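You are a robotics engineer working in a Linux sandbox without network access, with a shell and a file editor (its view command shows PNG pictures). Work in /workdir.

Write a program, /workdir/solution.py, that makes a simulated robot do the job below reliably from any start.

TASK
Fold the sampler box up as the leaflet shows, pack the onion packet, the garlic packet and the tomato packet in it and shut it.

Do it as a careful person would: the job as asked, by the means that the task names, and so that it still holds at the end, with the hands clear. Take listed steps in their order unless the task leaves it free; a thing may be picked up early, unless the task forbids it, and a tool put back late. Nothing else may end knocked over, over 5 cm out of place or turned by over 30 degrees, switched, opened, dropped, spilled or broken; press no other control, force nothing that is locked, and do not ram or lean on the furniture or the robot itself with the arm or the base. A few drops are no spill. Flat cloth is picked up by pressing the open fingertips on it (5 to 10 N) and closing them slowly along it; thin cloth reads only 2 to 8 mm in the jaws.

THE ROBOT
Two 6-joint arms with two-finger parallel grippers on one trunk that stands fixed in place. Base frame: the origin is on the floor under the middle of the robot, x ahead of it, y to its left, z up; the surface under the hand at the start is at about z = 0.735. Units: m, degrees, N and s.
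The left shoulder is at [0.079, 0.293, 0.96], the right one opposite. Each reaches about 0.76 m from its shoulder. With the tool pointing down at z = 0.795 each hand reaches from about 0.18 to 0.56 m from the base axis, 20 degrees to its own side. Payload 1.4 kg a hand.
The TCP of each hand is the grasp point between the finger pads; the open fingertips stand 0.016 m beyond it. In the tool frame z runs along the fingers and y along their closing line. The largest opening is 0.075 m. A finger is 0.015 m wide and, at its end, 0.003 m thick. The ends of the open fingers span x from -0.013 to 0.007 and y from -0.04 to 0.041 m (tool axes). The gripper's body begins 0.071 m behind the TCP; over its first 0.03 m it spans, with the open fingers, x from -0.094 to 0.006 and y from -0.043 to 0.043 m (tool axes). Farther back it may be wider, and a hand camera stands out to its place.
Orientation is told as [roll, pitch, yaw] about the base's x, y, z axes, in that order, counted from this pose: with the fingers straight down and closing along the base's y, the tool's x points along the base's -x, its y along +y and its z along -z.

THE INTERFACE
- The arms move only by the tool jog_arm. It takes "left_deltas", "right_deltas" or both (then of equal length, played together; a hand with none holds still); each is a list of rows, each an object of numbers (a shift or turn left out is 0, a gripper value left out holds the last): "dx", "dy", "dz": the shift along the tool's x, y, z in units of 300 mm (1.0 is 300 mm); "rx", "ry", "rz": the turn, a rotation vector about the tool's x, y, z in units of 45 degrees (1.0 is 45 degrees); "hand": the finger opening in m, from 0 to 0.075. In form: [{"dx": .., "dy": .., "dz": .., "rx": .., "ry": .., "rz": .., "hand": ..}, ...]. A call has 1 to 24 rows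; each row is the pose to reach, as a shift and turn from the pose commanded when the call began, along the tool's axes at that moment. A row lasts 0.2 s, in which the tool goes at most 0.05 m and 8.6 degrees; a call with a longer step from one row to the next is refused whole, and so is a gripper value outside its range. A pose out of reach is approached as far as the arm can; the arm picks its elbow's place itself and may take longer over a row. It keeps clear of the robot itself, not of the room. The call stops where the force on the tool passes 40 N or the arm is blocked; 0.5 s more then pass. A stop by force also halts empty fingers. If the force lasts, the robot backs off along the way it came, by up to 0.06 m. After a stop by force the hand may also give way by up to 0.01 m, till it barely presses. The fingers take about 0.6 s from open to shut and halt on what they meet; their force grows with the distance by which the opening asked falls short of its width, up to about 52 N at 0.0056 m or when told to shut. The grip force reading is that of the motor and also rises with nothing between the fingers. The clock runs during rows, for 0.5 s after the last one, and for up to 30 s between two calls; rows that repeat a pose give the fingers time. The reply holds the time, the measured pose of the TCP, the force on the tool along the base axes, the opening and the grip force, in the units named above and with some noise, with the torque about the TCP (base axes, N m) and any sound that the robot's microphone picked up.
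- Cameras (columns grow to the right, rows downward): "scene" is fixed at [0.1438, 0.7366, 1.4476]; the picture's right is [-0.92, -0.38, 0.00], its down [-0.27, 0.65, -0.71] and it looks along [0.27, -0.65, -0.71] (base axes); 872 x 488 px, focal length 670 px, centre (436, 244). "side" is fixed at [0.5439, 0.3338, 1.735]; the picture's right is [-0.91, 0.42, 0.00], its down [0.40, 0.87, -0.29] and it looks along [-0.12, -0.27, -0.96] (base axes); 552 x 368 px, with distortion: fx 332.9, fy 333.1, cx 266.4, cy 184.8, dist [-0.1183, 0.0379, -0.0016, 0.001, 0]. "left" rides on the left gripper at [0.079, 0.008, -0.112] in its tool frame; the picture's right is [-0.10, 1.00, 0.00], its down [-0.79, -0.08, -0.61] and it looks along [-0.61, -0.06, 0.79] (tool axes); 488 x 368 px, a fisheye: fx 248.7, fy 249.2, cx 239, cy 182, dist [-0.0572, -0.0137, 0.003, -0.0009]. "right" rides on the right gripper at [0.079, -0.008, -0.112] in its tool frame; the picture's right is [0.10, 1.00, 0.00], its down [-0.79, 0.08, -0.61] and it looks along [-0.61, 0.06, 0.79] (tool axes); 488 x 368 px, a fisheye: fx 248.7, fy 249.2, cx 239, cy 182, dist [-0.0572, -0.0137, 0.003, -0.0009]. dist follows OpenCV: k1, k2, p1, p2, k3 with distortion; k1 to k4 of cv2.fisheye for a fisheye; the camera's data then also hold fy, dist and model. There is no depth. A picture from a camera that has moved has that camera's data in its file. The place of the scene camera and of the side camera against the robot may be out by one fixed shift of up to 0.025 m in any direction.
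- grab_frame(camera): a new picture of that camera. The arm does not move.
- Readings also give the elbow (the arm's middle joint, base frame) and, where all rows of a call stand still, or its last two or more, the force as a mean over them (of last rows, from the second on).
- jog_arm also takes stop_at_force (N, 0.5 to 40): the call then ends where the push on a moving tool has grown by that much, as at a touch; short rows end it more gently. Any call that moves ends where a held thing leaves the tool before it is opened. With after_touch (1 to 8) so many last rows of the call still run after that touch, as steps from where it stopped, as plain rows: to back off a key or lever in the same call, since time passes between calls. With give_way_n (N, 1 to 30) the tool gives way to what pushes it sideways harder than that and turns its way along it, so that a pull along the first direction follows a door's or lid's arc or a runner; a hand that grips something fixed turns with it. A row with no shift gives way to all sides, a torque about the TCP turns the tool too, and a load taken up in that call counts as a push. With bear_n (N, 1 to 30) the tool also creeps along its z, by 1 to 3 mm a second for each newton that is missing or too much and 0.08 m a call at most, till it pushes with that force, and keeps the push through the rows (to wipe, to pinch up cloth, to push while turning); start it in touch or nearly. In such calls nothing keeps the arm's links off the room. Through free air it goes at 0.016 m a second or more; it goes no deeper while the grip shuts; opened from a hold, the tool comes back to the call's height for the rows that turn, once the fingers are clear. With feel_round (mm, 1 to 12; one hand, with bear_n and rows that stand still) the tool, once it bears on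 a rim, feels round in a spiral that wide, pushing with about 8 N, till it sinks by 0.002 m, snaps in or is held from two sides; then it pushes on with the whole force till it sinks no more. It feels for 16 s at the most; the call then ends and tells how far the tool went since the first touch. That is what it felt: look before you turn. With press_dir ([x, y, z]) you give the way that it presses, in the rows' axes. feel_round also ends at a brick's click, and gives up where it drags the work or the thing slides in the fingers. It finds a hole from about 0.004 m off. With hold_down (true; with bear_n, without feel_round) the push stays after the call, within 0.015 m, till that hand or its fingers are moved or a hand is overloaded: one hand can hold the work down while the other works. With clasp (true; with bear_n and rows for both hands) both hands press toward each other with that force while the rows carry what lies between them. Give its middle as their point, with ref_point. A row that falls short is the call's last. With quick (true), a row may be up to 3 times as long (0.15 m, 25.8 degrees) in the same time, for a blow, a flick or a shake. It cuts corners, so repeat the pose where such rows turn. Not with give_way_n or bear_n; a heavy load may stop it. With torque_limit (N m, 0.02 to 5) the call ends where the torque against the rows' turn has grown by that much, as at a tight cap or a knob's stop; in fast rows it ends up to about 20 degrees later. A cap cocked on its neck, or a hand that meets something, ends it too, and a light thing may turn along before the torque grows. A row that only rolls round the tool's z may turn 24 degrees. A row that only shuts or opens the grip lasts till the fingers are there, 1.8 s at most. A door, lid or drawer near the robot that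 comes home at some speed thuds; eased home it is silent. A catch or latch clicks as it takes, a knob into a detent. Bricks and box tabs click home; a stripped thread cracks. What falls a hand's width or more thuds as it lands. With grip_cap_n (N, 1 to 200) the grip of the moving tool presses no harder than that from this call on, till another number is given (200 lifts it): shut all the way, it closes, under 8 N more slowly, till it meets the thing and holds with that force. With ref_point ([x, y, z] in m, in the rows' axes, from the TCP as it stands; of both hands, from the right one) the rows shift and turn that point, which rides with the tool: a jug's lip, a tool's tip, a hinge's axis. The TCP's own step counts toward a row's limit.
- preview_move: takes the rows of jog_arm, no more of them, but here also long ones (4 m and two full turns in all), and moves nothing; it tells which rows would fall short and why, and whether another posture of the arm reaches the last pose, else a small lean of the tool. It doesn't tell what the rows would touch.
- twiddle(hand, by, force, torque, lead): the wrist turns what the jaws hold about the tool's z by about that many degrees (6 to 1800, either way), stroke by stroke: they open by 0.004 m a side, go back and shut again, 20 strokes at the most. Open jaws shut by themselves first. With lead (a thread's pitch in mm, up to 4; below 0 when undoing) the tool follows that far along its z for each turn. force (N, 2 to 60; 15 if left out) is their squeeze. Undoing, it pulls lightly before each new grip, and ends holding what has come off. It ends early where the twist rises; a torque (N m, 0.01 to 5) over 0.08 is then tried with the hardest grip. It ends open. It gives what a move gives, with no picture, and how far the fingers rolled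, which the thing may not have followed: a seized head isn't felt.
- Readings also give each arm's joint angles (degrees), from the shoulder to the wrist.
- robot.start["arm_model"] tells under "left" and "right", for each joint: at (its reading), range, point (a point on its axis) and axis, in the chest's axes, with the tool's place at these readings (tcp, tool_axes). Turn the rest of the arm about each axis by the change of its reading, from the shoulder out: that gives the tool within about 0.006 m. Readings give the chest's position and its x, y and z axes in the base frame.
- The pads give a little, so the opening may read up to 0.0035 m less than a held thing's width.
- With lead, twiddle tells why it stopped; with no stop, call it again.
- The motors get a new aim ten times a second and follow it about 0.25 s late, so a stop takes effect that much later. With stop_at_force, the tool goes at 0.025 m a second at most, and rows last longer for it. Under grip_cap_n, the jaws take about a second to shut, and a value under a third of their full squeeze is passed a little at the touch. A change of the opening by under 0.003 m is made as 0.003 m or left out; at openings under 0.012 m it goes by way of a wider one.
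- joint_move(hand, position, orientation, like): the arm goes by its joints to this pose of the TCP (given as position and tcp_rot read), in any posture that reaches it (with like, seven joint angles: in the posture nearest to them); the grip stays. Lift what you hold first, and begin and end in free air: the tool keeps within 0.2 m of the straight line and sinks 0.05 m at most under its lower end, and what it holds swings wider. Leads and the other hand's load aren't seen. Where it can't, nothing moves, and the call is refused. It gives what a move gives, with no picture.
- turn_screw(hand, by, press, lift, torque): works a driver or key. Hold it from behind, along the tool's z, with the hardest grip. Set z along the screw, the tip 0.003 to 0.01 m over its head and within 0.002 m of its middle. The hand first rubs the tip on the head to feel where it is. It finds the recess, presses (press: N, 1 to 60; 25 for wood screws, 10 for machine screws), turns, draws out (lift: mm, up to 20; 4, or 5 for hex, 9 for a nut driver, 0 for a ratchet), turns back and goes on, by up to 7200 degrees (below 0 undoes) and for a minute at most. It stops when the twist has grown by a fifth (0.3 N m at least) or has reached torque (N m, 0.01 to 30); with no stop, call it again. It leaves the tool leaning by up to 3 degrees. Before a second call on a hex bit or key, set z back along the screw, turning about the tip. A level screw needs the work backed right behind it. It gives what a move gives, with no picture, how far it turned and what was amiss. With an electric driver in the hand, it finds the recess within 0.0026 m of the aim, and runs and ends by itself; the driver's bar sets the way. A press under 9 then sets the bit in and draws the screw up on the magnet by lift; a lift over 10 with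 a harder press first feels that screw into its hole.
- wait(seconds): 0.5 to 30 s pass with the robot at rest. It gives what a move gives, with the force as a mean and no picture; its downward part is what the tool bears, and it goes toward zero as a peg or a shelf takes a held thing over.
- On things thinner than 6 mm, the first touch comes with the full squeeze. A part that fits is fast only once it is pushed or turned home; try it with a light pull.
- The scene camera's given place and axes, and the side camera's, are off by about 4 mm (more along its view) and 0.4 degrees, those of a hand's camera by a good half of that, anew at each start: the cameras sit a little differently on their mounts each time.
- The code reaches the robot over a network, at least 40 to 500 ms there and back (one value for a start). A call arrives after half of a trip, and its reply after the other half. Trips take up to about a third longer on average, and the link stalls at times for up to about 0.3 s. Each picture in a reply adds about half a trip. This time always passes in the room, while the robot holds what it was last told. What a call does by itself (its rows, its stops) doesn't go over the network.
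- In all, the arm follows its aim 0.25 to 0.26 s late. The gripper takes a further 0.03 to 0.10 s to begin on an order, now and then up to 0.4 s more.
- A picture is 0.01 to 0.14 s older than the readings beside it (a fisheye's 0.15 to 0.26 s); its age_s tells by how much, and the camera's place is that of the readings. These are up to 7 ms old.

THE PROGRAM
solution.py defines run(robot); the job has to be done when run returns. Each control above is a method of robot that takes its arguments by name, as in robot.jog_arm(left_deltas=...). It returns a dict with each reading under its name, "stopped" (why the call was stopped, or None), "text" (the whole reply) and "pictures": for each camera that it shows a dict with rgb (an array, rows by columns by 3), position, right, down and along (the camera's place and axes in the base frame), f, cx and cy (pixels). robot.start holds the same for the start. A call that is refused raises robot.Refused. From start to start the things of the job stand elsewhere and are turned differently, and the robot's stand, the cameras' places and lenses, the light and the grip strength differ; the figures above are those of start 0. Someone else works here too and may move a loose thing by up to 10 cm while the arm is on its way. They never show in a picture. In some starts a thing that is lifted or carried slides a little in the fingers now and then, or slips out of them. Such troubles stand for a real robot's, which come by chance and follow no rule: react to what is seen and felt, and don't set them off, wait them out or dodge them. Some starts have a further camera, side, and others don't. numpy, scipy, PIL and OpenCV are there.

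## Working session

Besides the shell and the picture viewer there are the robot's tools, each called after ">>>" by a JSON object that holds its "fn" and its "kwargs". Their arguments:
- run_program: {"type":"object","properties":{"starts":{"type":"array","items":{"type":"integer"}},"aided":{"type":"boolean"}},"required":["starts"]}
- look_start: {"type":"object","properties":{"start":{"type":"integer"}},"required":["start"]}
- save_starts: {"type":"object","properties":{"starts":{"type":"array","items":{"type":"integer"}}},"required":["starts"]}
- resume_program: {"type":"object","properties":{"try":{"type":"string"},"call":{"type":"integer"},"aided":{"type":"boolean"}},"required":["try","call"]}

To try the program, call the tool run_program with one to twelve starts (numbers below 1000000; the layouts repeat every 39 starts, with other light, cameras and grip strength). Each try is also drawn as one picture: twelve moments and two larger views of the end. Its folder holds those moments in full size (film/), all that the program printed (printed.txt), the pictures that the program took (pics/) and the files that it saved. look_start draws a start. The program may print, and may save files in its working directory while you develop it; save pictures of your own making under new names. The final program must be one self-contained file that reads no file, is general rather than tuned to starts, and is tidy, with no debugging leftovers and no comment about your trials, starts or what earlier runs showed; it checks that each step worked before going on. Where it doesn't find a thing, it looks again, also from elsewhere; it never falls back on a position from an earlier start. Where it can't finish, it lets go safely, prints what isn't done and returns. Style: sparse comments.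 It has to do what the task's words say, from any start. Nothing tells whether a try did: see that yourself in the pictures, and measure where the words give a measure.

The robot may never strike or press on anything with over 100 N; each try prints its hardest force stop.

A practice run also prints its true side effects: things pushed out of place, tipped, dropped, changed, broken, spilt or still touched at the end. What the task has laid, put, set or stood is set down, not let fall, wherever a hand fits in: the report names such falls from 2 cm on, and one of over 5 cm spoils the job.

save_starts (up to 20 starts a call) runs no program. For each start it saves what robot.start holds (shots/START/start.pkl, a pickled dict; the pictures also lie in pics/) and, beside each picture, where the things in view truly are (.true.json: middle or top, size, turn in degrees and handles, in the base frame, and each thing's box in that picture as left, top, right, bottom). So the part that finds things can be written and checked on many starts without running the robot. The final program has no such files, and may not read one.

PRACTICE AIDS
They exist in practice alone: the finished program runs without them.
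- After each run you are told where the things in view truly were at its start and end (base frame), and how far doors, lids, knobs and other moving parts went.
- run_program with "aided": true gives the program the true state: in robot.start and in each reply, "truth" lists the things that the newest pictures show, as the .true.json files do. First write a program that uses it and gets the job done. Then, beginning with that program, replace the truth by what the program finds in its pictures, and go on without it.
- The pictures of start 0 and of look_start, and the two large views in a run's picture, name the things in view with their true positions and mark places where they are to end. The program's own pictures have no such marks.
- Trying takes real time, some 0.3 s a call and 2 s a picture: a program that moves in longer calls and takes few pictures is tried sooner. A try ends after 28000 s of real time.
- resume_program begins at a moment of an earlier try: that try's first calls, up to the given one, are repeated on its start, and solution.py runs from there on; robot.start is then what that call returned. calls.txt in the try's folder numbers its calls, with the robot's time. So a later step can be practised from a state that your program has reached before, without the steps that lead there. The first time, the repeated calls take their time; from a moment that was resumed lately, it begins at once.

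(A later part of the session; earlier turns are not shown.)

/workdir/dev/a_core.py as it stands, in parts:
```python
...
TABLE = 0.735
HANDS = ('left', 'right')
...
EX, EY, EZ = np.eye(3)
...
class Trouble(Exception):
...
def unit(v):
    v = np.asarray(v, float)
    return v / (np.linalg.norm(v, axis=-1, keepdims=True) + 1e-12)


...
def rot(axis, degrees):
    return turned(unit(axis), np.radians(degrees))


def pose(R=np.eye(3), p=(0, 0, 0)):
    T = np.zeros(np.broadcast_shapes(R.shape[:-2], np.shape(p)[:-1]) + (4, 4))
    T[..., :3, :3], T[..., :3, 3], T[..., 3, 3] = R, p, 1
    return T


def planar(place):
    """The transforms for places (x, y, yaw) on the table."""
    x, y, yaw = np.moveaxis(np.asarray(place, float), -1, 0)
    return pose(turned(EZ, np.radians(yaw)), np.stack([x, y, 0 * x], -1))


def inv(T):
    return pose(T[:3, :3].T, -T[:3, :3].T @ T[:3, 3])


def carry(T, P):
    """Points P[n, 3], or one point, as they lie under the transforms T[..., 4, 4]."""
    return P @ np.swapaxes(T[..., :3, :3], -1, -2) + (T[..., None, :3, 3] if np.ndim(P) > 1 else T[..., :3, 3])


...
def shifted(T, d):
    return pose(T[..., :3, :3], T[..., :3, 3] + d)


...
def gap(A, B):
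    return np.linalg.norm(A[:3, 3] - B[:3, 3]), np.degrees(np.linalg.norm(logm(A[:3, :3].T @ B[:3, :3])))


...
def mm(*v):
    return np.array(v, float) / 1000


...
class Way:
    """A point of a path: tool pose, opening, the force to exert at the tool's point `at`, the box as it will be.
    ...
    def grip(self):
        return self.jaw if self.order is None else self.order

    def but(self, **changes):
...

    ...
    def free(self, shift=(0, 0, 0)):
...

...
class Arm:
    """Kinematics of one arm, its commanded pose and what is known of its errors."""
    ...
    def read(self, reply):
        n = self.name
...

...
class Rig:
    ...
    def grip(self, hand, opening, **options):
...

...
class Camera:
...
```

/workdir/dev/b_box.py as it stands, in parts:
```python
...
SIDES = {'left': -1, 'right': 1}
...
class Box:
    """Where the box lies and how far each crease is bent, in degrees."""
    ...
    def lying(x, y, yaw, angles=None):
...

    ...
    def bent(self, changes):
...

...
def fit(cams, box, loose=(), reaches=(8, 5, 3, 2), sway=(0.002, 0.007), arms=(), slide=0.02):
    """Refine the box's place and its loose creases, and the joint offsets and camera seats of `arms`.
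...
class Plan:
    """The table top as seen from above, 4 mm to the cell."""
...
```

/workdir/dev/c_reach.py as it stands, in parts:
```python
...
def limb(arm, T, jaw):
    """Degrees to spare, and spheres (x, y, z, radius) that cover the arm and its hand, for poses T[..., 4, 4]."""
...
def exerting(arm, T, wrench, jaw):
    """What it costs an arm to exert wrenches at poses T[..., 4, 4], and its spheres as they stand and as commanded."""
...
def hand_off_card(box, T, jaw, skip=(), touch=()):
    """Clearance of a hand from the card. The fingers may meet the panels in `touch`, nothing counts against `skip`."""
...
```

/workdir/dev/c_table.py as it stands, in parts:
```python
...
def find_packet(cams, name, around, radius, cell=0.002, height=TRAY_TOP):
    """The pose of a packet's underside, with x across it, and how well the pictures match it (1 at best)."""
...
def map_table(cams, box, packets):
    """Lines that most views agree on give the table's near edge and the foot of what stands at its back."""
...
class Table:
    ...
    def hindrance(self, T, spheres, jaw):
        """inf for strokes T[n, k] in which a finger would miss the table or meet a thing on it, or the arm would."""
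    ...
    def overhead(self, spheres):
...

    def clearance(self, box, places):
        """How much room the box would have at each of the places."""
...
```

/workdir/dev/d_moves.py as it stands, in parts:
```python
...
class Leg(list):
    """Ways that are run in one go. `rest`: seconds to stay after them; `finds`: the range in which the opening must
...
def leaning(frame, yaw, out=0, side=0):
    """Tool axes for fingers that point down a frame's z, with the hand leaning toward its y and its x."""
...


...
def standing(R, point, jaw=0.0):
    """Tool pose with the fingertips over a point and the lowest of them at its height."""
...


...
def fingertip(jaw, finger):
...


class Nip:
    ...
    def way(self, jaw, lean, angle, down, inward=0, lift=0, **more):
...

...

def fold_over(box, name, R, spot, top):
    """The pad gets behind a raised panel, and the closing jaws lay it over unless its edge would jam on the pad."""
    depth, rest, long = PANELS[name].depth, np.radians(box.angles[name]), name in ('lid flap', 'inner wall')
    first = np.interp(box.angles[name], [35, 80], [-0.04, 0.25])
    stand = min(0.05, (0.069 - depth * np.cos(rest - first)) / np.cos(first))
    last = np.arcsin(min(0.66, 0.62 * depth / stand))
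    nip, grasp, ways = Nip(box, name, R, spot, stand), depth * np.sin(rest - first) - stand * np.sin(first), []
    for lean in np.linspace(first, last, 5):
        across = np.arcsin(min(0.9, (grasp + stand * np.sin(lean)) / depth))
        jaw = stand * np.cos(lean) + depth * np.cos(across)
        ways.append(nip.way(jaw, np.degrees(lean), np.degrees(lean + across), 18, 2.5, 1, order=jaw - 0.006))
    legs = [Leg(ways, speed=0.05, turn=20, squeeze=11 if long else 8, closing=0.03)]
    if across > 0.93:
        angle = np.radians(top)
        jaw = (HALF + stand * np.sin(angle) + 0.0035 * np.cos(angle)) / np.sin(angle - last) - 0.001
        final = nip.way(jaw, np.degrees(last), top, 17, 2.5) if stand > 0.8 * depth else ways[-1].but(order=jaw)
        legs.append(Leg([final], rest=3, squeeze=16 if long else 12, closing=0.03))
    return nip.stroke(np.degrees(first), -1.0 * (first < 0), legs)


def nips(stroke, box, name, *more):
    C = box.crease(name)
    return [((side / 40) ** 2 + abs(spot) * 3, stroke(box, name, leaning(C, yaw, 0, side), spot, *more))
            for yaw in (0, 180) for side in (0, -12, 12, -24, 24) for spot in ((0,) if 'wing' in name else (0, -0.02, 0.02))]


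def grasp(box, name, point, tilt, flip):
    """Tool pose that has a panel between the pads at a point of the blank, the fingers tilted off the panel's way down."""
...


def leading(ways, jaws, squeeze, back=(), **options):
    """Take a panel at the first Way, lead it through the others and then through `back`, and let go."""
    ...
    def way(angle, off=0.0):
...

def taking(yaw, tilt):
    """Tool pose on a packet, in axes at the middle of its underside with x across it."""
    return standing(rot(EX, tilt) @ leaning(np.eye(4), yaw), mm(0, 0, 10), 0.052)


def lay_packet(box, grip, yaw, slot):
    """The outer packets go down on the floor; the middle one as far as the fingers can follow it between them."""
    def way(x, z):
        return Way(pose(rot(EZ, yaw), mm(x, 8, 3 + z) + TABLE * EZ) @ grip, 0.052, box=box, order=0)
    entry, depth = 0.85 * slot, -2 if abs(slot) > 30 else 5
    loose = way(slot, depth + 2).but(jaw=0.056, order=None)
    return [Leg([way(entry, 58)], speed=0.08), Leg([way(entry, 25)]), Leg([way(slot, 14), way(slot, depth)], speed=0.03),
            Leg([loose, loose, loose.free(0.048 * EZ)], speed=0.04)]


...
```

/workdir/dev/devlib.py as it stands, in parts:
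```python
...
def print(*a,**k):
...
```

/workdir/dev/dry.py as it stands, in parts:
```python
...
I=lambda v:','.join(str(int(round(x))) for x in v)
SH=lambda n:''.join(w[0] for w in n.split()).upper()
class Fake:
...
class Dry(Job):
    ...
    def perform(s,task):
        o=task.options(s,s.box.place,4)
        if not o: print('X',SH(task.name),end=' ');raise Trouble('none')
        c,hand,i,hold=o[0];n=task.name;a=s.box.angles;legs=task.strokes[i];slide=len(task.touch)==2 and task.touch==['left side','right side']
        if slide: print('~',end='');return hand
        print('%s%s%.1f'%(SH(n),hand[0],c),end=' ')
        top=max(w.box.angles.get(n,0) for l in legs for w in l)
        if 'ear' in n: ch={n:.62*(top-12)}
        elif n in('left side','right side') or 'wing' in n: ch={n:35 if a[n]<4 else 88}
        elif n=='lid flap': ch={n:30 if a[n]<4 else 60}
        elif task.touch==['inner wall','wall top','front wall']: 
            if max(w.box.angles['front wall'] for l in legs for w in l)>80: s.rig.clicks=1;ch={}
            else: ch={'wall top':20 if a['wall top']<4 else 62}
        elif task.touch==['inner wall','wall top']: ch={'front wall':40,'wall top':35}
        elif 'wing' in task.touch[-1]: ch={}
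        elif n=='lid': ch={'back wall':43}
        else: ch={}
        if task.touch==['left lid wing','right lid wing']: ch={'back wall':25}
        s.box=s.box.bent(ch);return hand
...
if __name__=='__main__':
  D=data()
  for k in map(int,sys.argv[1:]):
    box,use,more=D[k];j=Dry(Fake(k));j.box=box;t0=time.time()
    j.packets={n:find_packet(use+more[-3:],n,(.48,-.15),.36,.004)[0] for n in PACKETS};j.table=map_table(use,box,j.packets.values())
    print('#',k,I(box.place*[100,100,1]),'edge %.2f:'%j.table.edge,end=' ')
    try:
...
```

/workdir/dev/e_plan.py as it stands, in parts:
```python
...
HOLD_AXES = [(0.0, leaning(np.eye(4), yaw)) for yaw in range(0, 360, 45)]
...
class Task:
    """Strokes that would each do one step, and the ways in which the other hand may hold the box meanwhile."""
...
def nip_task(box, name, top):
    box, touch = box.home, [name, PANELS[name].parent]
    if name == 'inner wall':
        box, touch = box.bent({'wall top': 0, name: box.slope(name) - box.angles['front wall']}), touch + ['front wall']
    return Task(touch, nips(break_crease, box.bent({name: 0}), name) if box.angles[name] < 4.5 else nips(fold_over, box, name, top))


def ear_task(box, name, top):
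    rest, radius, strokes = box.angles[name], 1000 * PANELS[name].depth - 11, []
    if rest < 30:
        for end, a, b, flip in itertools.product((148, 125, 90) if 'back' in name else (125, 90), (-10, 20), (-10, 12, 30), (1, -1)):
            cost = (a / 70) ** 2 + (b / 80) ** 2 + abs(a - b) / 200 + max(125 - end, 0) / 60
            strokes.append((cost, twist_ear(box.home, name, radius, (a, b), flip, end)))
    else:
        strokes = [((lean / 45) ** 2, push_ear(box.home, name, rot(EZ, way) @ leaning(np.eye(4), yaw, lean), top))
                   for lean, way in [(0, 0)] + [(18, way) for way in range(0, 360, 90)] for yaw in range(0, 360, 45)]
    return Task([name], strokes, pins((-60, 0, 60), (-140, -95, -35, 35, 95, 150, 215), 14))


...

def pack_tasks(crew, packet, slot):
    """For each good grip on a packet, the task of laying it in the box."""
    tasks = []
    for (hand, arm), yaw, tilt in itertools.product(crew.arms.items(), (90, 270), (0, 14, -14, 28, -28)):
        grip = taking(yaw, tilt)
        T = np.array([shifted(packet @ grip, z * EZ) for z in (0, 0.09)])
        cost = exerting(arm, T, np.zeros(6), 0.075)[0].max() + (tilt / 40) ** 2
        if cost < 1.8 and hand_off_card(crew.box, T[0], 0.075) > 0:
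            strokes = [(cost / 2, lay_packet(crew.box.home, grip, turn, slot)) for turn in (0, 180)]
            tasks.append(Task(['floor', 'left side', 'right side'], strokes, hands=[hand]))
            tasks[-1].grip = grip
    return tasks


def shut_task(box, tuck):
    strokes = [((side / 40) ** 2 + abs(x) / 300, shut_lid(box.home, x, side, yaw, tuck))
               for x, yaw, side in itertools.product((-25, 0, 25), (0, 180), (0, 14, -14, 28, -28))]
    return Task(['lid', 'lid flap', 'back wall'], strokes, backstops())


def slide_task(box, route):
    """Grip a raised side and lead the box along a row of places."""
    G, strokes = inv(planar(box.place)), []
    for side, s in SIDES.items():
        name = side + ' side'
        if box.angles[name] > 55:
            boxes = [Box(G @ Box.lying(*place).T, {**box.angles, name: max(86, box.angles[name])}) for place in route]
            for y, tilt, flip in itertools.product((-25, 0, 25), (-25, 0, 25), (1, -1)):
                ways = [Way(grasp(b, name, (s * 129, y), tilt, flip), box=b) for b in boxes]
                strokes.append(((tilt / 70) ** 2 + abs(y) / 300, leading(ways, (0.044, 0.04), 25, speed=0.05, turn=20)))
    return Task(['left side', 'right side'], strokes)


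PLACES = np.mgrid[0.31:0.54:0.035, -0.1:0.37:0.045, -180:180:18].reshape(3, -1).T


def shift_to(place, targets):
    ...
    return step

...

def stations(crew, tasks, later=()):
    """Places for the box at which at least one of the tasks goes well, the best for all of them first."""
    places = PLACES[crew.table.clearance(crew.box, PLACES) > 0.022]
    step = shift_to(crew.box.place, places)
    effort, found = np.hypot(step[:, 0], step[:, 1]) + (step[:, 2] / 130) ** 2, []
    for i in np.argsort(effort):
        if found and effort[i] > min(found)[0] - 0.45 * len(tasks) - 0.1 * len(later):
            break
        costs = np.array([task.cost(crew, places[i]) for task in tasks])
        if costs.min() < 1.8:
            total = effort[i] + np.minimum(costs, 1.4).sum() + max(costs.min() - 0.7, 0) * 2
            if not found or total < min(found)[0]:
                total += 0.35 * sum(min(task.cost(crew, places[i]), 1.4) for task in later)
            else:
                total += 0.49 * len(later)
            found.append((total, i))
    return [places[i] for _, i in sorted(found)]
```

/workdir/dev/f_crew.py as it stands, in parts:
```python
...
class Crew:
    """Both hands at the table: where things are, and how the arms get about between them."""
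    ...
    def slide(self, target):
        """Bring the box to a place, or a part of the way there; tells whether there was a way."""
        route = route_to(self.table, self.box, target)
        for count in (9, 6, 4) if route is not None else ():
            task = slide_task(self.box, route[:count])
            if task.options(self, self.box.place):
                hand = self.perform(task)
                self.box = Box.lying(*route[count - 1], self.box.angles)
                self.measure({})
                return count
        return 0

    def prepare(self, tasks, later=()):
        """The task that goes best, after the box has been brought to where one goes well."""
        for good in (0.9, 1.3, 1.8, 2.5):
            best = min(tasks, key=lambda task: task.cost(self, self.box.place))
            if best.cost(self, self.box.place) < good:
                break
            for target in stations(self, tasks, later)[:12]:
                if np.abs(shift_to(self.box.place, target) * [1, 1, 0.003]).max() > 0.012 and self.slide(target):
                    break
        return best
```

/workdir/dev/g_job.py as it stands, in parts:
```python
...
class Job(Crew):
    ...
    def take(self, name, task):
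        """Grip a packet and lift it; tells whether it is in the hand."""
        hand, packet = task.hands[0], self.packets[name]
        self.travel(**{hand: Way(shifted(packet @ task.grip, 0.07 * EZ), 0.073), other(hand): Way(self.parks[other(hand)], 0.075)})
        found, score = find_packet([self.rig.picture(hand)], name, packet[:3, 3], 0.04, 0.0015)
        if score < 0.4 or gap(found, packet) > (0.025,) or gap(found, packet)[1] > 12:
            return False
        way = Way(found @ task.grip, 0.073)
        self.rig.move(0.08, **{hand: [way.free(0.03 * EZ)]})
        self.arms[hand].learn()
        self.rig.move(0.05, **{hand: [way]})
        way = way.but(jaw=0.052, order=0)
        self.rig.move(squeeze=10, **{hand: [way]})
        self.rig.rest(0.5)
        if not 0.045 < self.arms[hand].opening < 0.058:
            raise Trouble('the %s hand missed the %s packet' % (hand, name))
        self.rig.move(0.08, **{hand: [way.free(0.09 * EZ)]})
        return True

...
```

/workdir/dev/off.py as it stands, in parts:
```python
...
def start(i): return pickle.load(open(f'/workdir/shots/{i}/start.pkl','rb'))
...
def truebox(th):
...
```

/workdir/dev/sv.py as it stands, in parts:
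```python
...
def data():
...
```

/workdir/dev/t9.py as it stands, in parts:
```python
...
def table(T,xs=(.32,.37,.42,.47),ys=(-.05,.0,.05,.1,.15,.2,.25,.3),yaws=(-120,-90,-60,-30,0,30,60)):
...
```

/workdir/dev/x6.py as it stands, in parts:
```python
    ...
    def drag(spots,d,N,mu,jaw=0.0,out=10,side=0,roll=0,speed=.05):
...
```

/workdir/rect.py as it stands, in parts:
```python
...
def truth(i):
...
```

```bash
cd /workdir/dev && cat > lays.py <<'E'
from sv import *
def layout(k):
    th=truth(k);st=start(k);arms={h:Arm(h,st) for h in HANDS};box=truebox(th)
    g=th.get('garlic packet');G=pose(rot(EZ,g['yaw']),np.array(g['centre'])-.01*EZ)
    P={n:pose(rot(EZ,g['yaw']+3*s),carry(G,mm(88*s,0,0))) for n,s in zip(PACKETS,(-1,0,1))}
    cams=[Camera(p,arms.get(c)) for c,p in st['pictures'].items()]
    for c in cams: c.links=np.vstack([limb(a,a.tool,0)[1][:7] for a in arms.values() if a is not c.arm])
    _,_=fit(cams,box,reaches=(24,16,10,6,4,3),sway=(.015,.02),slide=1e-4)
    return box,P,map_table(cams,box,P.values())
def layouts():
    f='/workdir/dev/lays.pkl'
    if not os.path.exists(f): pickle.dump({k:layout(k) for k in range(39)},open(f,'wb'))
    return pickle.load(open(f,'rb'))
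E
cat > t17.py <<'E'
from lays import *
from dry import Fake,I
L=layouts()
for k,(box,P,tb) in L.items():
    c=Crew(Fake(k));c.box,c.table=box,tb
    cost=lambda n,a:nip_task(box.bent({n:a}),n,160).cost(c,box.place)
    def g(packet,tilts):
        return min(exerting(arm,np.array([shifted(packet@taking(y,t),z*EZ) for z in (0,.09)]),np.zeros(6),.075)[0].max()+(t/40)**2 for arm in c.arms.values() for y in (90,270) for t in tilts)
    print(k,'edge %.2f far %.2f'%(tb.edge,Plan.X[tb.tall].min() if tb.tall.any() else 9),'nips',*['%.1f'%cost(n,a) for n in ('left side','right side') for a in (0,33,55)],'grips',*['%.1f'%g(p,(0,14,-14,28,-28)) for p in P.values()])
E
export OMP_NUM_THREADS=1 OPENBLAS_NUM_THREADS=1; time python3 t17.py
```

```text
0 edge 0.16 far 0.69 nips 0.4 0.3 0.4 0.1 0.1 0.2 grips 0.0 0.0 0.0
1 edge 0.15 far 0.62 nips 1.8 0.9 0.6 0.4 0.3 0.2 grips 0.5 0.1 0.0
2 edge 0.16 far 0.64 nips 0.1 0.8 9.0 1.2 1.1 0.6 grips 0.0 0.0 0.0
3 edge 0.30 far 0.85 nips 0.1 0.2 0.3 1.1 0.6 0.4 grips 0.1 inf inf
4 edge 0.21 far 0.69 nips 0.0 0.0 0.0 0.0 0.0 0.0 grips 0.0 0.0 0.1
5 edge 0.13 far 0.53 nips 1.5 0.8 0.6 0.5 0.4 0.4 grips 0.0 0.0 0.0
6 edge 0.23 far 0.67 nips 0.0 0.1 0.1 0.2 0.0 0.0 grips 0.0 0.0 0.0
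7 edge 0.23 far 0.71 nips 0.0 0.1 0.1 0.4 0.3 0.1 grips 0.0 0.1 inf
8 edge 0.21 far 0.59 nips 0.9 0.5 0.4 0.4 0.3 0.2 grips 0.0 0.0 0.0
9 edge 0.22 far 0.55 nips 0.7 0.4 0.4 0.5 0.4 0.4 grips 0.0 0.0 inf
10 edge 0.23 far 0.74 nips 0.1 0.6 0.9 9.0 9.0 0.8 grips 0.0 0.0 inf
11 edge 0.21 far 0.67 nips 9.0 0.3 0.3 0.4 0.2 0.2 grips 0.1 0.0 0.0
12 edge 0.18 far 0.63 nips 0.0 0.0 0.0 0.0 0.0 0.0 grips 0.0 0.0 0.2
13 edge 0.26 far 0.76 nips 0.0 0.2 0.3 0.7 0.6 0.1 grips 0.1 0.4 inf
14 edge 0.16 far 0.62 nips 0.7 0.3 0.1 0.2 0.0 0.0 grips 0.0 0.0 0.0
15 edge 0.15 far 0.68 nips 0.5 0.7 0.6 1.3 1.0 1.0 grips 0.0 0.0 0.0
16 edge 0.24 far 0.69 nips 0.0 0.0 0.0 0.0 0.0 0.0 grips 0.0 0.0 0.1
17 edge 0.15 far 0.72 nips 0.1 0.4 0.6 0.6 0.6 0.4 grips 0.0 0.0 0.0
18 edge 0.23 far 0.63 nips 0.0 0.0 0.0 0.0 0.0 0.0 grips 0.0 0.0 0.1
19 edge 0.31 far 0.81 nips 9.0 9.0 9.0 9.0 9.0 0.9 grips 0.5 0.5 0.5
20 edge 0.15 far 0.71 nips 1.2 1.0 0.4 0.3 0.2 0.1 grips 0.7 0.0 0.0
21 edge 0.25 far 0.74 nips 0.0 0.0 0.0 0.0 0.0 0.0 grips 0.0 0.1 inf
22 edge 0.35 far 0.85 nips 0.3 1.3 9.0 9.0 9.0 1.3 grips 0.0 0.0 0.1
23 edge 0.25 far 0.72 nips 0.1 0.9 9.0 1.8 2.1 0.9 grips 0.0 0.0 0.0
24 edge 0.26 far 0.72 nips 0.0 0.0 0.0 0.0 0.0 0.0 grips 0.0 0.3 1.2
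25 edge 0.15 far 0.67 nips 0.0 0.0 0.0 0.0 0.0 0.0 grips 0.0 0.0 0.1
26 edge 0.23 far 0.68 nips 0.0 0.0 0.0 9.0 9.0 0.0 grips 0.0 0.0 0.0
27 edge 0.25 far 0.76 nips 0.0 0.0 0.0 0.0 0.0 0.0 grips 0.5 0.1 0.0
28 edge 0.31 far 0.84 nips 0.1 0.4 0.4 0.7 1.1 0.6 grips inf inf 0.5
29 edge 0.21 far 0.63 nips 0.0 0.0 0.0 0.0 0.0 0.0 grips 0.5 0.1 0.0
30 edge 0.13 far 0.63 nips 0.0 0.4 0.5 0.1 0.4 0.2 grips 0.0 0.0 0.1
31 edge 0.25 far 0.69 nips 0.1 0.5 0.7 1.2 0.9 0.4 grips 0.8 0.5 0.0
32 edge 0.22 far 0.74 nips 0.3 0.2 0.2 0.1 0.1 0.1 grips 0.0 0.0 0.0
33 edge 0.15 far 0.67 nips 0.0 0.0 0.0 0.0 0.0 0.0 grips 0.0 0.0 0.0
34 edge 0.17 far 0.71 nips 0.8 0.7 0.6 0.0 0.0 0.1 grips 0.0 0.0 0.0
35 edge 0.21 far 0.67 nips 0.1 0.4 0.2 0.4 0.3 0.2 grips 0.1 0.0 0.0
36 edge 0.20 far 0.71 nips 0.1 0.1 0.0 0.0 0.1 0.1 grips 0.0 0.0 0.0
37 edge 0.30 far 0.73 nips 9.0 9.0 9.0 0.8 0.7 0.5 grips 0.4 inf inf
38 edge 0.21 far 0.70 nips 0.0 0.0 0.1 0.0 0.0 0.0 grips 0.0 0.0 0.0
real	1m1.191s
user	1m0.153s
sys	0m0.372s
```

```bash
cd /workdir/runs && grep -l "^8 0.5" */log.txt */printed.txt 2>/dev/null | head; for f in $(grep -l "^8 0.5" */log.txt 2>/dev/null | tail -2); do cut -c1-170 $f; done; cat ../dev/x8.py | head -40 | cut -c1-200
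```

```text
021_start4/log.txt
8 0.5 0.0 10 0 0.05 1,3/0,0,0 2,20/0,12,0 3,40/1,26,-1 2,59/0,40,-1 end 0,40,-1 [ 3.4 -4.9  5.3]
4 0.5 0.0 10 0 0.05 0,-2/0,0,0 3,-20/2,-9,0 4,-42/2,-19,1 4,-63/2,-29,1 end 2,-29,1 [-4.9  4.4  4.2]
16 0.5 0.0 10 0 0.05 -1,3/0,0,0 1,25/1,17,0 2,46/2,35,0 2,66/1,52,-1 end 1,52,-1 [ 2.9 -7.4 11.3]
8 0.5 0.02 10 0 0.05 0,-2/0,0,0 1,-21/2,-14,1 1,-43/3,-29,1 1,-63/3,-43,2 end 3,-43,2 [-4.2  5.9  8.4]
8 0.5 0.075 10 0 0.05 0,2/0,0,0 3,22/1,14,-1 4,42/1,26,0 4,63/1,38,1 end 1,38,1 [ 3.2 -4.3  3. ]
8 0.5 0.0 0 0 0.05 0,-1/0,0,0 2,-24/1,-16,0 3,-45/2,-33,1 3,-67/2,-50,2 end 2,-50,2 [-5.3  6.3  8.8]
8 0.5 0.0 30 0 0.05 0,1/0,0,0 1,21/1,15,-1 2,41/2,31,-2 2,60/3,46,-2 end 3,47,-2 [ 2.3 -4.2  3.7]
8 0.5 0.0 -10 0 0.05 0,-2/0,0,0 1,-24/1,-19,0 3,-46/1,-37,0 3,-66/2,-55,1 end 2,-55,1 [-6.1  6.9  7.5]
8 0.5 0.0 10 20 0.05 1,3/0,0,0 1,20/-1,14,-1 1,40/-1,31,-1 1,59/-1,47,-2 end -1,47,-2 [ 4.2 -3.4  5. ]
8 0.5 0.0 10 0 0.15 0,-2/0,0,0 1,-21/2,-15,1 3,-45/2,-30,1 4,-63/3,-42,2 end 3,-42,2 [-4.8  5.2  8.4]
def nip(box,name,R0,spot,N,H,top=40):
    C,depth=box.crease(name),PANELS[name].depth
    finger=int(np.sign(R0[:,1]@C[:3,1]));a=.075-depth-.009
    A=carry(C,[spot,-a,HALF])
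    def way(jaw,lean,n,outer,h,angle=0,speed=None,shut=False):
        R=rot(C[:3,0],lean)@R0;tip=fingertip(jaw,-finger)
        T=tipped(R,A,tip);T[2,3]+=A[2]-carry(T,skin(jaw,-finger))[:,2].min()
        return Way(T,jaw,(outer-n)*EZ-h*C[:3,1],box.bent({name:angle}),tip,speed,C[:3,0]*outer*jaw,shut)
    down=way(.075,-2.3,2,-2,0,speed=.015)
    ways=[down.free(.006*EZ),down,way(.075,-2.3,N,-3,0),way(a+depth,-2.6,N,-3,.35*H,shut=True)]
    T=PANELS[name].V@PANELS[name].axis
    for angle,lift in ((5,3),(15,5),(25,4),(top,1)):
        e=depth*np.array([np.cos(np.radians(angle)),np.sin(np.radians(angle))])+[a,-.003]
        ways.append(way(round(np.hypot(*e),4),np.degrees(np.arctan2(e[1],e[0])),N,lift,.35*H,angle,shut=True))
    return ways
def main(robot):
    crew=resume(robot);rig=crew.rig
    for n,N,H,split in (('left side',24,13,1),('right side',24,13,0),('left lid wing',24,13,0),('right lid wing',24,13,0),('lid flap',26,16,0)):
      try:
        b=crew.box;C=b.crease(n);opts=[]
        for h,arm in crew.arms.items():
            for yaw in (0,180):
                for side in (0,-12,12,-25,25):
                    ws=nip(b,n,leaning(C,yaw,0,side),0,N,H)
                    sp=min(min(limb(arm,w.T,w.jaw)[0],limb(arm,commanded(arm,w),w.jaw)[0]) for w in ws)
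                    opts.append((min(sp,20)-abs(side)/3,sp,h,side,ws))
        _,sp,h,side,ws=max(opts,key=lambda o:o[0]);print(n,h,side,round(sp))
        if sp<3: continue
        arm=crew.arms[h]
        crew.travel(**{h:ws[0].back(.07),other(h):Way(crew.parks[other(h)],.075)})
        rig.move(.08,**{h:ws[:3]})
        rig.send({h:[(arm.q_cmd,0)]*6},grip_cap_n=H);rig.move(.05,**{h:[ws[3]]})
        def rep(w): print('  ',w.box.angles[n],'jaw %.1f/%.1f'%(arm.opening*1e3,w.jaw*1e3),rig.reply[h+'_grip_force'],'e',I((carry(arm.tool,fingertip(arm.opening,np.sign(w.at[1])))-carry(w.T,w.at))@C[
        rep(ws[3])
        for part in ([[w] for w in ws[4:]] if split else [ws[4:]]): rig.move(.05,15,**{h:part});rep(part[-1])
        w=ws[-1].but(shut=False,jaw=.075,force=(0,0,-3),torque=0)
        rig.send({h:[(arm.q_cmd,.075)]*2},grip_cap_n=200);rig.move(.1,**{h:[w,w.free(.03*EZ),w.free(.08*EZ)]});show(rig,'  left',[]);crew.box=crew.box.bent(tangles())
      except Trouble as e: print(e,astr(tangles()));crew.recover();rig.grip(h,.075)
```

```bash
cd /workdir/dev && cat > t18.py <<'E'
from lays import *
from dry import Fake,I
L=layouts()
for k in (3,7,9,10,13,21,24,28,37):
    box,P,tb=L[k];c=Crew(Fake(k));c.box,c.table=box,tb;print(k,end=' ')
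    for n,p in P.items():
        o=[]
        for (h,arm),y,t,sk,sd in itertools.product(c.arms.items(),(90,270),(0,14,-14,28,-28,42,-42,54,-54),(0,12,-12,24,-24),(0,8,-8,15,-15)):
            T=p@standing(rot(EZ,sk)@rot(EY,sd)@rot(EX,t)@leaning(np.eye(4),y),mm(0,0,4),.052)
            cost=exerting(arm,np.array([T,shifted(T,.06*EZ)]),np.zeros(6),.075)[0].max()+(t/50)**2+(sk/30)**2+(sd/12)**2
            if tb.hindrance(T[None,None]@pose(p=(0,0,-.04)),limb(arm,T[None,None],.075)[1],.075)[0]==0 or 1: o.append((cost,h[0],y,t,sk,sd))
        b=min(o);print(I(p[:2,3]*100),'%.1f'%b[0],*b[1:],'|',end=' ')
    print()
E
export OMP_NUM_THREADS=1 OPENBLAS_NUM_THREADS=1; time python3 t18.py
```

```text
3 53,-35 0.0 r 90 0 0 0 | 61,-32 0.7 r 270 -14 0 -8 | 70,-29 2.1 r 90 -54 24 0 | 
7 44,-27 0.0 r 90 0 0 0 | 52,-24 0.0 r 90 0 0 0 | 60,-21 0.6 r 270 -14 0 -8 | 
9 35,-13 0.0 r 270 0 0 0 | 43,-10 0.0 r 90 0 0 0 | 51,-7 0.3 r 90 14 -12 0 | 
10 38,-17 0.0 r 90 0 0 0 | 45,-13 0.0 r 90 0 0 0 | 53,-8 0.3 r 270 -14 12 0 | 
13 51,-31 0.0 r 90 0 0 0 | 56,-24 0.1 r 90 -14 0 0 | 61,-17 0.7 r 90 -42 0 0 | 
21 43,-23 0.0 r 90 0 0 0 | 50,-19 0.0 r 90 0 0 0 | 58,-15 0.5 r 270 -14 0 -8 | 
24 49,-26 0.0 r 90 0 0 0 | 55,-19 0.1 r 90 -14 0 0 | 61,-13 0.9 r 90 -42 12 0 | 
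28 68,-23 0.9 r 270 42 12 0 | 64,-31 0.7 r 270 42 0 0 | 61,-39 0.3 r 270 28 0 0 | 
37 54,-14 0.2 r 90 -14 0 0 | 58,-6 0.7 r 90 -42 0 0 | 61,2 0.7 l 90 -42 0 0 | 
real	0m31.228s
user	0m30.945s
sys	0m0.085s
```

```bash
cd /workdir/dev && cat > t18.py <<'E'
from lays import *
from dry import Fake,I
L=layouts()
for k,n in ((3,'tomato'),(28,'onion'),(37,'tomato')):
    box,P,tb=L[k];c=Crew(Fake(k));p=P[n];o=[]
    A=list(itertools.product((90,270),range(-48,49,8),range(-32,33,8),range(-15,16,5),(-20,0,20)))
    T=np.array([p@standing(rot(EZ,sk)@rot(EY,sd)@rot(EX,t)@leaning(np.eye(4),y),mm(0,off,4),.052) for y,t,sk,sd,off in A])
    for h,arm in c.arms.items():
        sp,S=limb(arm,T,.075);sp=np.minimum(sp,limb(arm,shifted(T,.05*EZ),.075)[0]);low=(S[:,9:19,2]-S[:,9:19,3]).min(1)-TRAY_TOP
        for a,s,l in zip(A,sp,low):
            if s>4 and l>.008: o.append((round(max(1-s/25,0)**2+(a[1]/50)**2+(a[2]/30)**2+(a[3]/12)**2+(a[4]/40)**2,2),h[0],*a,round(s),round(l*1e3)))
    print(k,len(o),sorted(o)[:5])
print(c.arms['right'].points[0])
E
export OMP_NUM_THREADS=1 OPENBLAS_NUM_THREADS=1; time python3 t18.py | sed 's/np.float64//g'
```

```text
3 54 [((2.06), 'r', 90, -48, 24, -5, 0, 11, 18), ((2.21), 'r', 90, -48, 24, -5, 20, 13, 18), ((2.27), 'r', 90, -48, 32, -5, 0, 21, 18), ((2.29), 'r', 90, -48, 16, -10, 0, 9, 20), ((2.29), 'r', 90, -48, 24, -10, 0, 20, 20)]
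28 309 [((0.83), 'r', 270, 40, 8, 0, 0, 16, 37), ((0.9), 'r', 270, 40, 0, 5, 0, 18, 39), ((0.9), 'r', 270, 40, 8, 5, 0, 22, 39), (0.92, 'r', 270, 48, 0, 0, 0, 27, 15), ((0.93), 'r', 270, 40, 0, 0, -20, 20, 37)]
37 532 [(0.64, 'l', 90, -40, 0, 0, 0, 26, 37), (0.71, 'l', 90, -40, -8, 0, 0, 26, 37), ((0.71), 'l', 90, -40, 8, 0, 0, 24, 37), ((0.76), 'l', 90, -32, 0, 0, 20, 17, 57), ((0.81), 'l', 90, -40, 0, -5, 0, 24, 39)]
[ 0.1 -0.3  0.9]
real	0m1.989s
user	0m1.898s
sys	0m0.079s
```

```bash
cd /workdir/dev && python3 - <<'E'
s=open('e_plan.py').read()
old=s[s.index("def pack_tasks("):s.index("def shut_task(")]
new='''def pack_tasks(crew, packet, slot):
    """For each good grip on a packet, the task of laying it in the box. A packet taken askew turns to fit the jaws."""
    grips, tasks = [], []
    for (hand, arm), yaw, tilt in itertools.product(crew.arms.items(), (90, 270), (0, 14, -14, 28, -28, 40, -40, 48, -48)):
        skews = np.array(list(itertools.product((0, 12, -12, 24, -24), (0, 8, -8))))
        takes = np.array([taking(yaw, tilt, *skew) for skew in skews])
        T = np.stack([shifted(packet @ takes, z * EZ) for z in (0, 0.08)], 1)
        costs, spheres = exerting(arm, T, np.zeros(6), 0.075)
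        costs = costs.max(1) + (tilt / 50) ** 2 + ((skews / [30, 12]) ** 2).sum(1)
        clear = (spheres[:, 0, 0, 9:19] @ [0, 0, 1, -1]).min(1) > packet[2, 3] + 0.008
        costs[~clear | (hand_off_card(crew.box, T[:, 0], 0.075) < 0) | (crew.table.overhead(spheres[:, 0, 0]) < 0)] = np.inf
        grips.append((costs.min(), hand, yaw, tilt, takes[costs.argmin()]))
    for cost, hand, yaw, tilt, take in sorted(grips, key=lambda grip: grip[0])[:6]:
        if cost < 4:
            strokes = [(min(cost, 1) / 2, lay_packet(crew.box.home, taking(yaw, tilt), turn, slot)) for turn in (0, 180)]
            tasks.append(Task(['floor', 'left side', 'right side'], strokes, hands=[hand]))
            tasks[-1].take = take
    return tasks


'''
s=s.replace(old,new)
old=s[s.index("def slide_task("):s.index("PLACES =")]
new='''def handles(box):
    return [side for side in SIDES if box.angles[side + ' side'] > 55]


def slide_task(box, route):
    """Lead the box along a row of places by a raised side; until there is one, drag it under a fingertip."""
    G, strokes = inv(planar(box.place)), []
    for side in handles(box):
        name = side + ' side'
        boxes = [Box(G @ Box.lying(*place).T, {**box.angles, name: max(86, box.angles[name])}) for place in route]
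        for y, tilt, flip in itertools.product((-25, 0, 25), (-25, 0, 25), (1, -1)):
            ways = [Way(grasp(b, name, (SIDES[side] * 129, y), tilt, flip), box=b) for b in boxes]
            strokes.append(((tilt / 70) ** 2 + abs(y) / 300, leading(ways, (0.044, 0.04), 25, speed=0.05, turn=20)))
    if strokes:
        return Task(['left side', 'right side'], strokes)
    shifts = (route - route[0])[::2] * [1, 1, 0] @ G[:3, :3].T
    strokes = [(cost + np.hypot(x, y) / 300, drag(box.home, R, mm(x, y, 3), shifts))
               for x, y in ((0, 0), (-60, 0), (60, 0), (0, -95), (0, 95), (0, 170)) for cost, R in HOLD_AXES[:72:3]]
    return Task(['floor', 'front wall', 'back wall', 'lid'], strokes)


'''
s=s.replace(old,new)
old=s[s.index("def stations("):]
new='''def stations(crew, tasks):
    """Places for the box at which at least one of the tasks goes well, the best for all of them first."""
    places = PLACES if handles(crew.box) else crew.box.place + SHIFTS
    places = places[crew.table.clearance(crew.box, places) > 0.022]
    step = shift_to(crew.box.place, places)
    effort, found = np.hypot(step[:, 0], step[:, 1]) + (step[:, 2] / 130) ** 2, []
    for i in np.argsort(effort):
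        if found and effort[i] > min(found)[0] - 0.45 * len(tasks):
            break
        costs = np.array([task.cost(crew, places[i]) for task in tasks])
        if costs.min() < 1.8:
            found.append((effort[i] + np.minimum(costs, 1.4).sum() + max(costs.min() - 0.7, 0) * 2, i))
    return [places[i] for _, i in sorted(found)]
'''
s=s.replace(old,new)
s=s.replace("""-180:180:18].reshape(3, -1).T
""","""-180:180:18].reshape(3, -1).T
SHIFTS = np.mgrid[-0.12:0.13:0.03, -0.15:0.16:0.03, 0:1].reshape(3, -1).T
""")
s=s.replace("""        return Task([name]""","""        return Task([name]""")
open('e_plan.py','w').write(s)
s=open('d_moves.py').read()
old=s[s.index("def taking("):s.index("def lay_packet(")]
new='''def drag(box, R, point, shifts):
    """The card follows a pressing fingertip by about four fifths of its way."""
    first = Way(standing(R, point + TABLE * EZ), box=box)
    ways = [Way(shifted(first.T, d / 0.8), 0, 4 * unit(shifts[-1]) - 13 * EZ, Box(shifted(box.T, d), box.angles)) for d in shifts[1:]]
    return [Leg([first.free(0.015 * EZ)], speed=0.1), Leg([first.but(force=-3 * EZ, speed=0.015), first.but(force=-13 * EZ)]),
            Leg(ways, speed=0.05), Leg([ways[-1].free(), ways[-1].free(0.02 * EZ)])]


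def taking(yaw, tilt, skew=0, side=0):
    """Tool pose on a packet, in axes at the middle of its underside with x across it."""
    return standing(rot(EZ, skew) @ rot(EY, side) @ rot(EX, tilt) @ leaning(np.eye(4), yaw), mm(0, 0, 10 - 0.6 * abs(side)), 0.052)


'''
s=s.replace(old,new)
s=s.replace("""for yaw in (0, 180) for side in (0, -12, 12, -24, 24) for spot in ((0,) if 'wing' in name else (0, -0.02, 0.02))]""",
"""for yaw in (0, 180) for side in (0, -12, 12, -24, 24) for spot in ((0,) if 'wing' in name else (0, -0.025, 0.025))]""")
s=s.replace("def fold_over(box, name, R, spot, top):","def fold_over(box, name, R, spot, top, lean=0.66):").replace("last = np.arcsin(min(0.66, 0.62 * depth / stand))","last = np.arcsin(min(lean, 0.62 * depth / stand))")
open('d_moves.py','w').write(s)
s=open('e_plan.py').read()
old=s[s.index("    return Task(touch, nips(break_crease"):s.index("def ear_task")]
s=s.replace(old,'''    if box.angles[name] < 4.5:
        return Task(touch, nips(break_crease, box.bent({name: 0}), name))
    milder = nips(fold_over, box, name, 130, 0.42) if 'side' in name and box.angles[name] < 62 else []
    return Task(touch, nips(fold_over, box, name, top) + [(cost + 0.6, legs) for cost, legs in milder])


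''')
open('e_plan.py','w').write(s)
s=open('f_crew.py').read()
s=s.replace("def prepare(self, tasks, later=()):","def prepare(self, tasks):").replace("stations(self, tasks, later)","stations(self, tasks)")
s=s.replace("for count in (9, 6, 4) if route","for count in (9, 7, 5, 3) if route")
s=s.replace("""        for good in (0.9, 1.3, 1.8, 2.5):
""","""        if not tasks:
            raise Trouble('it is out of reach')
        for good in (0.9, 1.3, 1.8, 2.5):
""")
open('f_crew.py','w').write(s)
s=open('g_job.py').read()
s=s.replace("task.grip","task.take").replace("gap(found, packet) > (0.025,) or","gap(found, packet)[0] > 0.025 or")
open('g_job.py','w').write(s)
s=open('dry.py').read()
s=s.replace("from sv import *","from lays import *").replace("D=data()\n","D=layouts()\n")
s=s.replace("box,use,more=D[k];j=Dry(Fake(k));j.box=box;t0=time.time()","j=Dry(Fake(k));j.box,j.packets,j.table=D[k];box=j.box;t0=time.time()")
s=s.replace("    j.packets={n:find_packet(use+more[-3:],n,(.48,-.15),.36,.004)[0] for n in PACKETS};j.table=map_table(use,box,j.packets.values())\n","")
s=s.replace("slide=len(task.touch)==2 and task.touch==['left side','right side']","slide=task.touch in (['left side','right side'],['floor','front wall','back wall','lid'])").replace("print('~',end='')","print('~' if len(task.touch)==2 else 'drag',end='')")
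s=s.replace("print('%s%s%.1f'%(SH(n),hand[0],c),end=' ')","c>.85 and print('%s%s%.1f'%(SH(n),hand[0],c),end=' ')")
s=s.replace("ch={n:35 if a[n]<4 else 88}","ch={n:33 if a[n]<4 else min(.62*(top-12),66 if a[n]<50 else 88)}")
open('dry.py','w').write(s)
E
export OMP_NUM_THREADS=1 OPENBLAS_NUM_THREADS=1; (timeout 570 python3 dry.py 3 19 22 28 37 10 1 2 4 5 6 7 8 9 11 13 > d1.txt 2>&1 &  timeout 570 python3 dry.py 23 15 16 17 18 20 21 24 25 27 29 30 31 32 33 34 35 36 38 > d2.txt 2>&1; wait); cat d1.txt d2.txt | cut -c1-400
```

```text
# 3 48,-7,-36 edge 0.30: ~(42,-1,0) ~(42,-1,-18) ~(52,-10,18) ~(45,-6,-36) ~(45,-6,-18) 22s
# 19 45,10,-7 edge 0.31: drag(48,13,-7) FAIL the left side will not stay folded 9s
# 22 52,22,-37 edge 0.35: FAIL the left side will not stay folded 9s
# 28 46,8,-81 edge 0.31: ~(45,8,-90) ~(45,-1,-36) ~(42,-1,0) ~(42,-1,-18) ~(52,-6,18) ~(48,-1,-36) ~(48,-6,-18) ~(48,-6,0) 33s
# 37 44,33,16 edge 0.30: ~(46,34,17) FAIL the left side will not stay folded 7s
# 10 53,25,38 edge 0.23: ~(48,22,54) ~(38,17,-18) RFEr0.9 IWr0.9 ~(38,17,-36) ~(38,17,-18) ~(34,12,-18) ~(34,4,36) 29s
# 1 35,19,-11 edge 0.15: ~(42,26,-18) ~(38,26,0) ~(34,12,-18) 17s
# 2 48,22,-34 edge 0.16: FAIL the left side will not stay folded 8s
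# 4 38,17,-103 edge 0.21: ~(38,26,-162) ~(38,12,-108) ~(38,12,-36) LLWl0.9 ~(34,12,-18) 22s
# 5 34,18,-21 edge 0.13: ~(36,18,-10) LSl0.9 ~(31,12,0) ~(34,12,0) ~(34,12,-18) 19s
# 6 41,23,-56 edge 0.23: ~(38,35,-162) ~(34,12,-54) ~(34,17,0) ~(34,17,-18) ~(34,12,36) ~(34,19,-58) ~(31,17,-90) ~(34,17,0) 27s
# 7 42,8,-94 edge 0.23: ~(42,12,-126) ~(38,12,-108) ~(38,12,-162) ~(34,22,-162) ~(34,17,-126) ~(34,17,-144) ~(34,4,-126) ~(34,4,-162) 25s
# 8 35,18,-35 edge 0.21: ~(38,22,-36) ~(38,22,0) ~(42,26,-18) ~(38,17,-18) IWr0.9 ~(34,17,-18) ~(31,12,-108) ~(34,22,-180) 25s
# 9 37,16,-31 edge 0.22: RBEl0.9 ~(34,17,0) ~(38,22,0) ~(34,17,0) ~(34,17,-18) ~(34,12,36) ~(31,8,-72) ~(31,8,0) 23s
# 11 38,14,-5 edge 0.21: ~(34,12,-36) ~(38,12,-54) ~(38,12,-36) LLWl0.9 ~(34,12,-18) 22s
# 13 42,9,21 edge 0.26: ~(38,8,0) ~(38,8,-18) 18s
# 23 53,24,-45 edge 0.25: FAIL the left side will not stay folded 9s
# 15 46,7,-36 edge 0.15: ~(42,8,-54) ~(34,-1,-72) ~(38,-1,-72) ~(42,4,-36) ~(38,4,-54) ~(31,8,-54) ~(31,8,-18) 23s
# 16 36,20,-120 edge 0.24: ~(34,30,-180) LBEl0.9 ~(34,12,-54) ~(38,12,-36) LLWl0.9 ~(34,12,-18) ~(31,12,-90) ~(34,8,-18) 25s
# 17 40,13,-8 edge 0.15: ~(31,17,-18) ~(34,17,-18) ~(34,17,0) 21s
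# 18 33,18,-108 edge 0.23: ~(42,26,-162) ~(34,22,-126) IWl1.2 ~(42,26,-162) ~(34,26,162) IWl1.7 ~(34,26,-162) ~(34,17,-126) ~(34,26,-162) ~(38,12,54) ~(38,12,-27) ~(38,12,-108) ~(35,9,0) 24s
# 20 34,11,-12 edge 0.15: ~(34,8,-36) ~(42,12,-36) ~(42,12,-18) RLWl0.9 RLWl0.9 ~(38,12,0) ~(38,12,-18) ~(31,4,18) 20s
# 21 43,13,-107 edge 0.25: ~(38,17,-180) ~(45,30,162) ~(42,17,-90) ~(42,8,-36) ~(42,8,-18) ~(38,12,-18) ~(38,4,18) 28s
# 24 38,17,-109 edge 0.26: LBEl0.9 ~(38,17,-162) ~(38,8,-54) ~(38,8,-36) ~(38,12,-18) 23s
# 25 42,27,-69 edge 0.15: ~(38,35,-162) ~(34,17,-54) ~(34,17,0) ~(34,17,-18) ~(34,17,0) 26s
# 27 40,27,-97 edge 0.25: ~(34,30,-180) LBEl0.9 ~(42,17,-54) ~(34,17,0) ~(38,17,-36) ~(38,17,-18) ~(38,17,18) X F X F X F X F X F FAIL the garlic packet is not in the box 30s
# 29 38,18,-88 edge 0.21: ~(38,35,-162) ~(34,17,-54) ~(34,17,0) ~(34,17,-18) ~(34,17,0) 22s
# 30 37,9,-61 edge 0.13: ~(38,12,-18) 24s
# 31 49,28,-39 edge 0.25: ~(42,26,-36) ~(38,17,-18) RFEr0.9 IWr0.9 ~(38,17,-36) ~(38,17,-18) ~(34,8,0) 23s
# 32 50,8,73 edge 0.22: ~(45,4,36) ~(34,4,18) ~(38,-1,0) 23s
# 33 38,18,-82 edge 0.15: ~(38,35,-162) ~(42,22,-54) ~(34,17,0) ~(34,17,-18) ~(34,17,0) 24s
# 34 29,23,-74 edge 0.17: ~(38,35,-180) ~(42,17,-90) ~(34,17,0) ~(34,17,-18) ~(34,17,0) 29s
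# 35 43,6,-46 edge 0.21: ~(38,8,-18) ~(38,-1,18) 19s
# 36 36,-2,-74 edge 0.20: ~(42,4,-36) ~(38,4,-54) ~(31,8,-54) ~(31,8,-18) 19s
# 38 39,21,-68 edge 0.21: ~(42,26,-162) ~(38,12,-108) ~(38,12,-36) LLWl0.9 ~(34,12,-18) 25s
```

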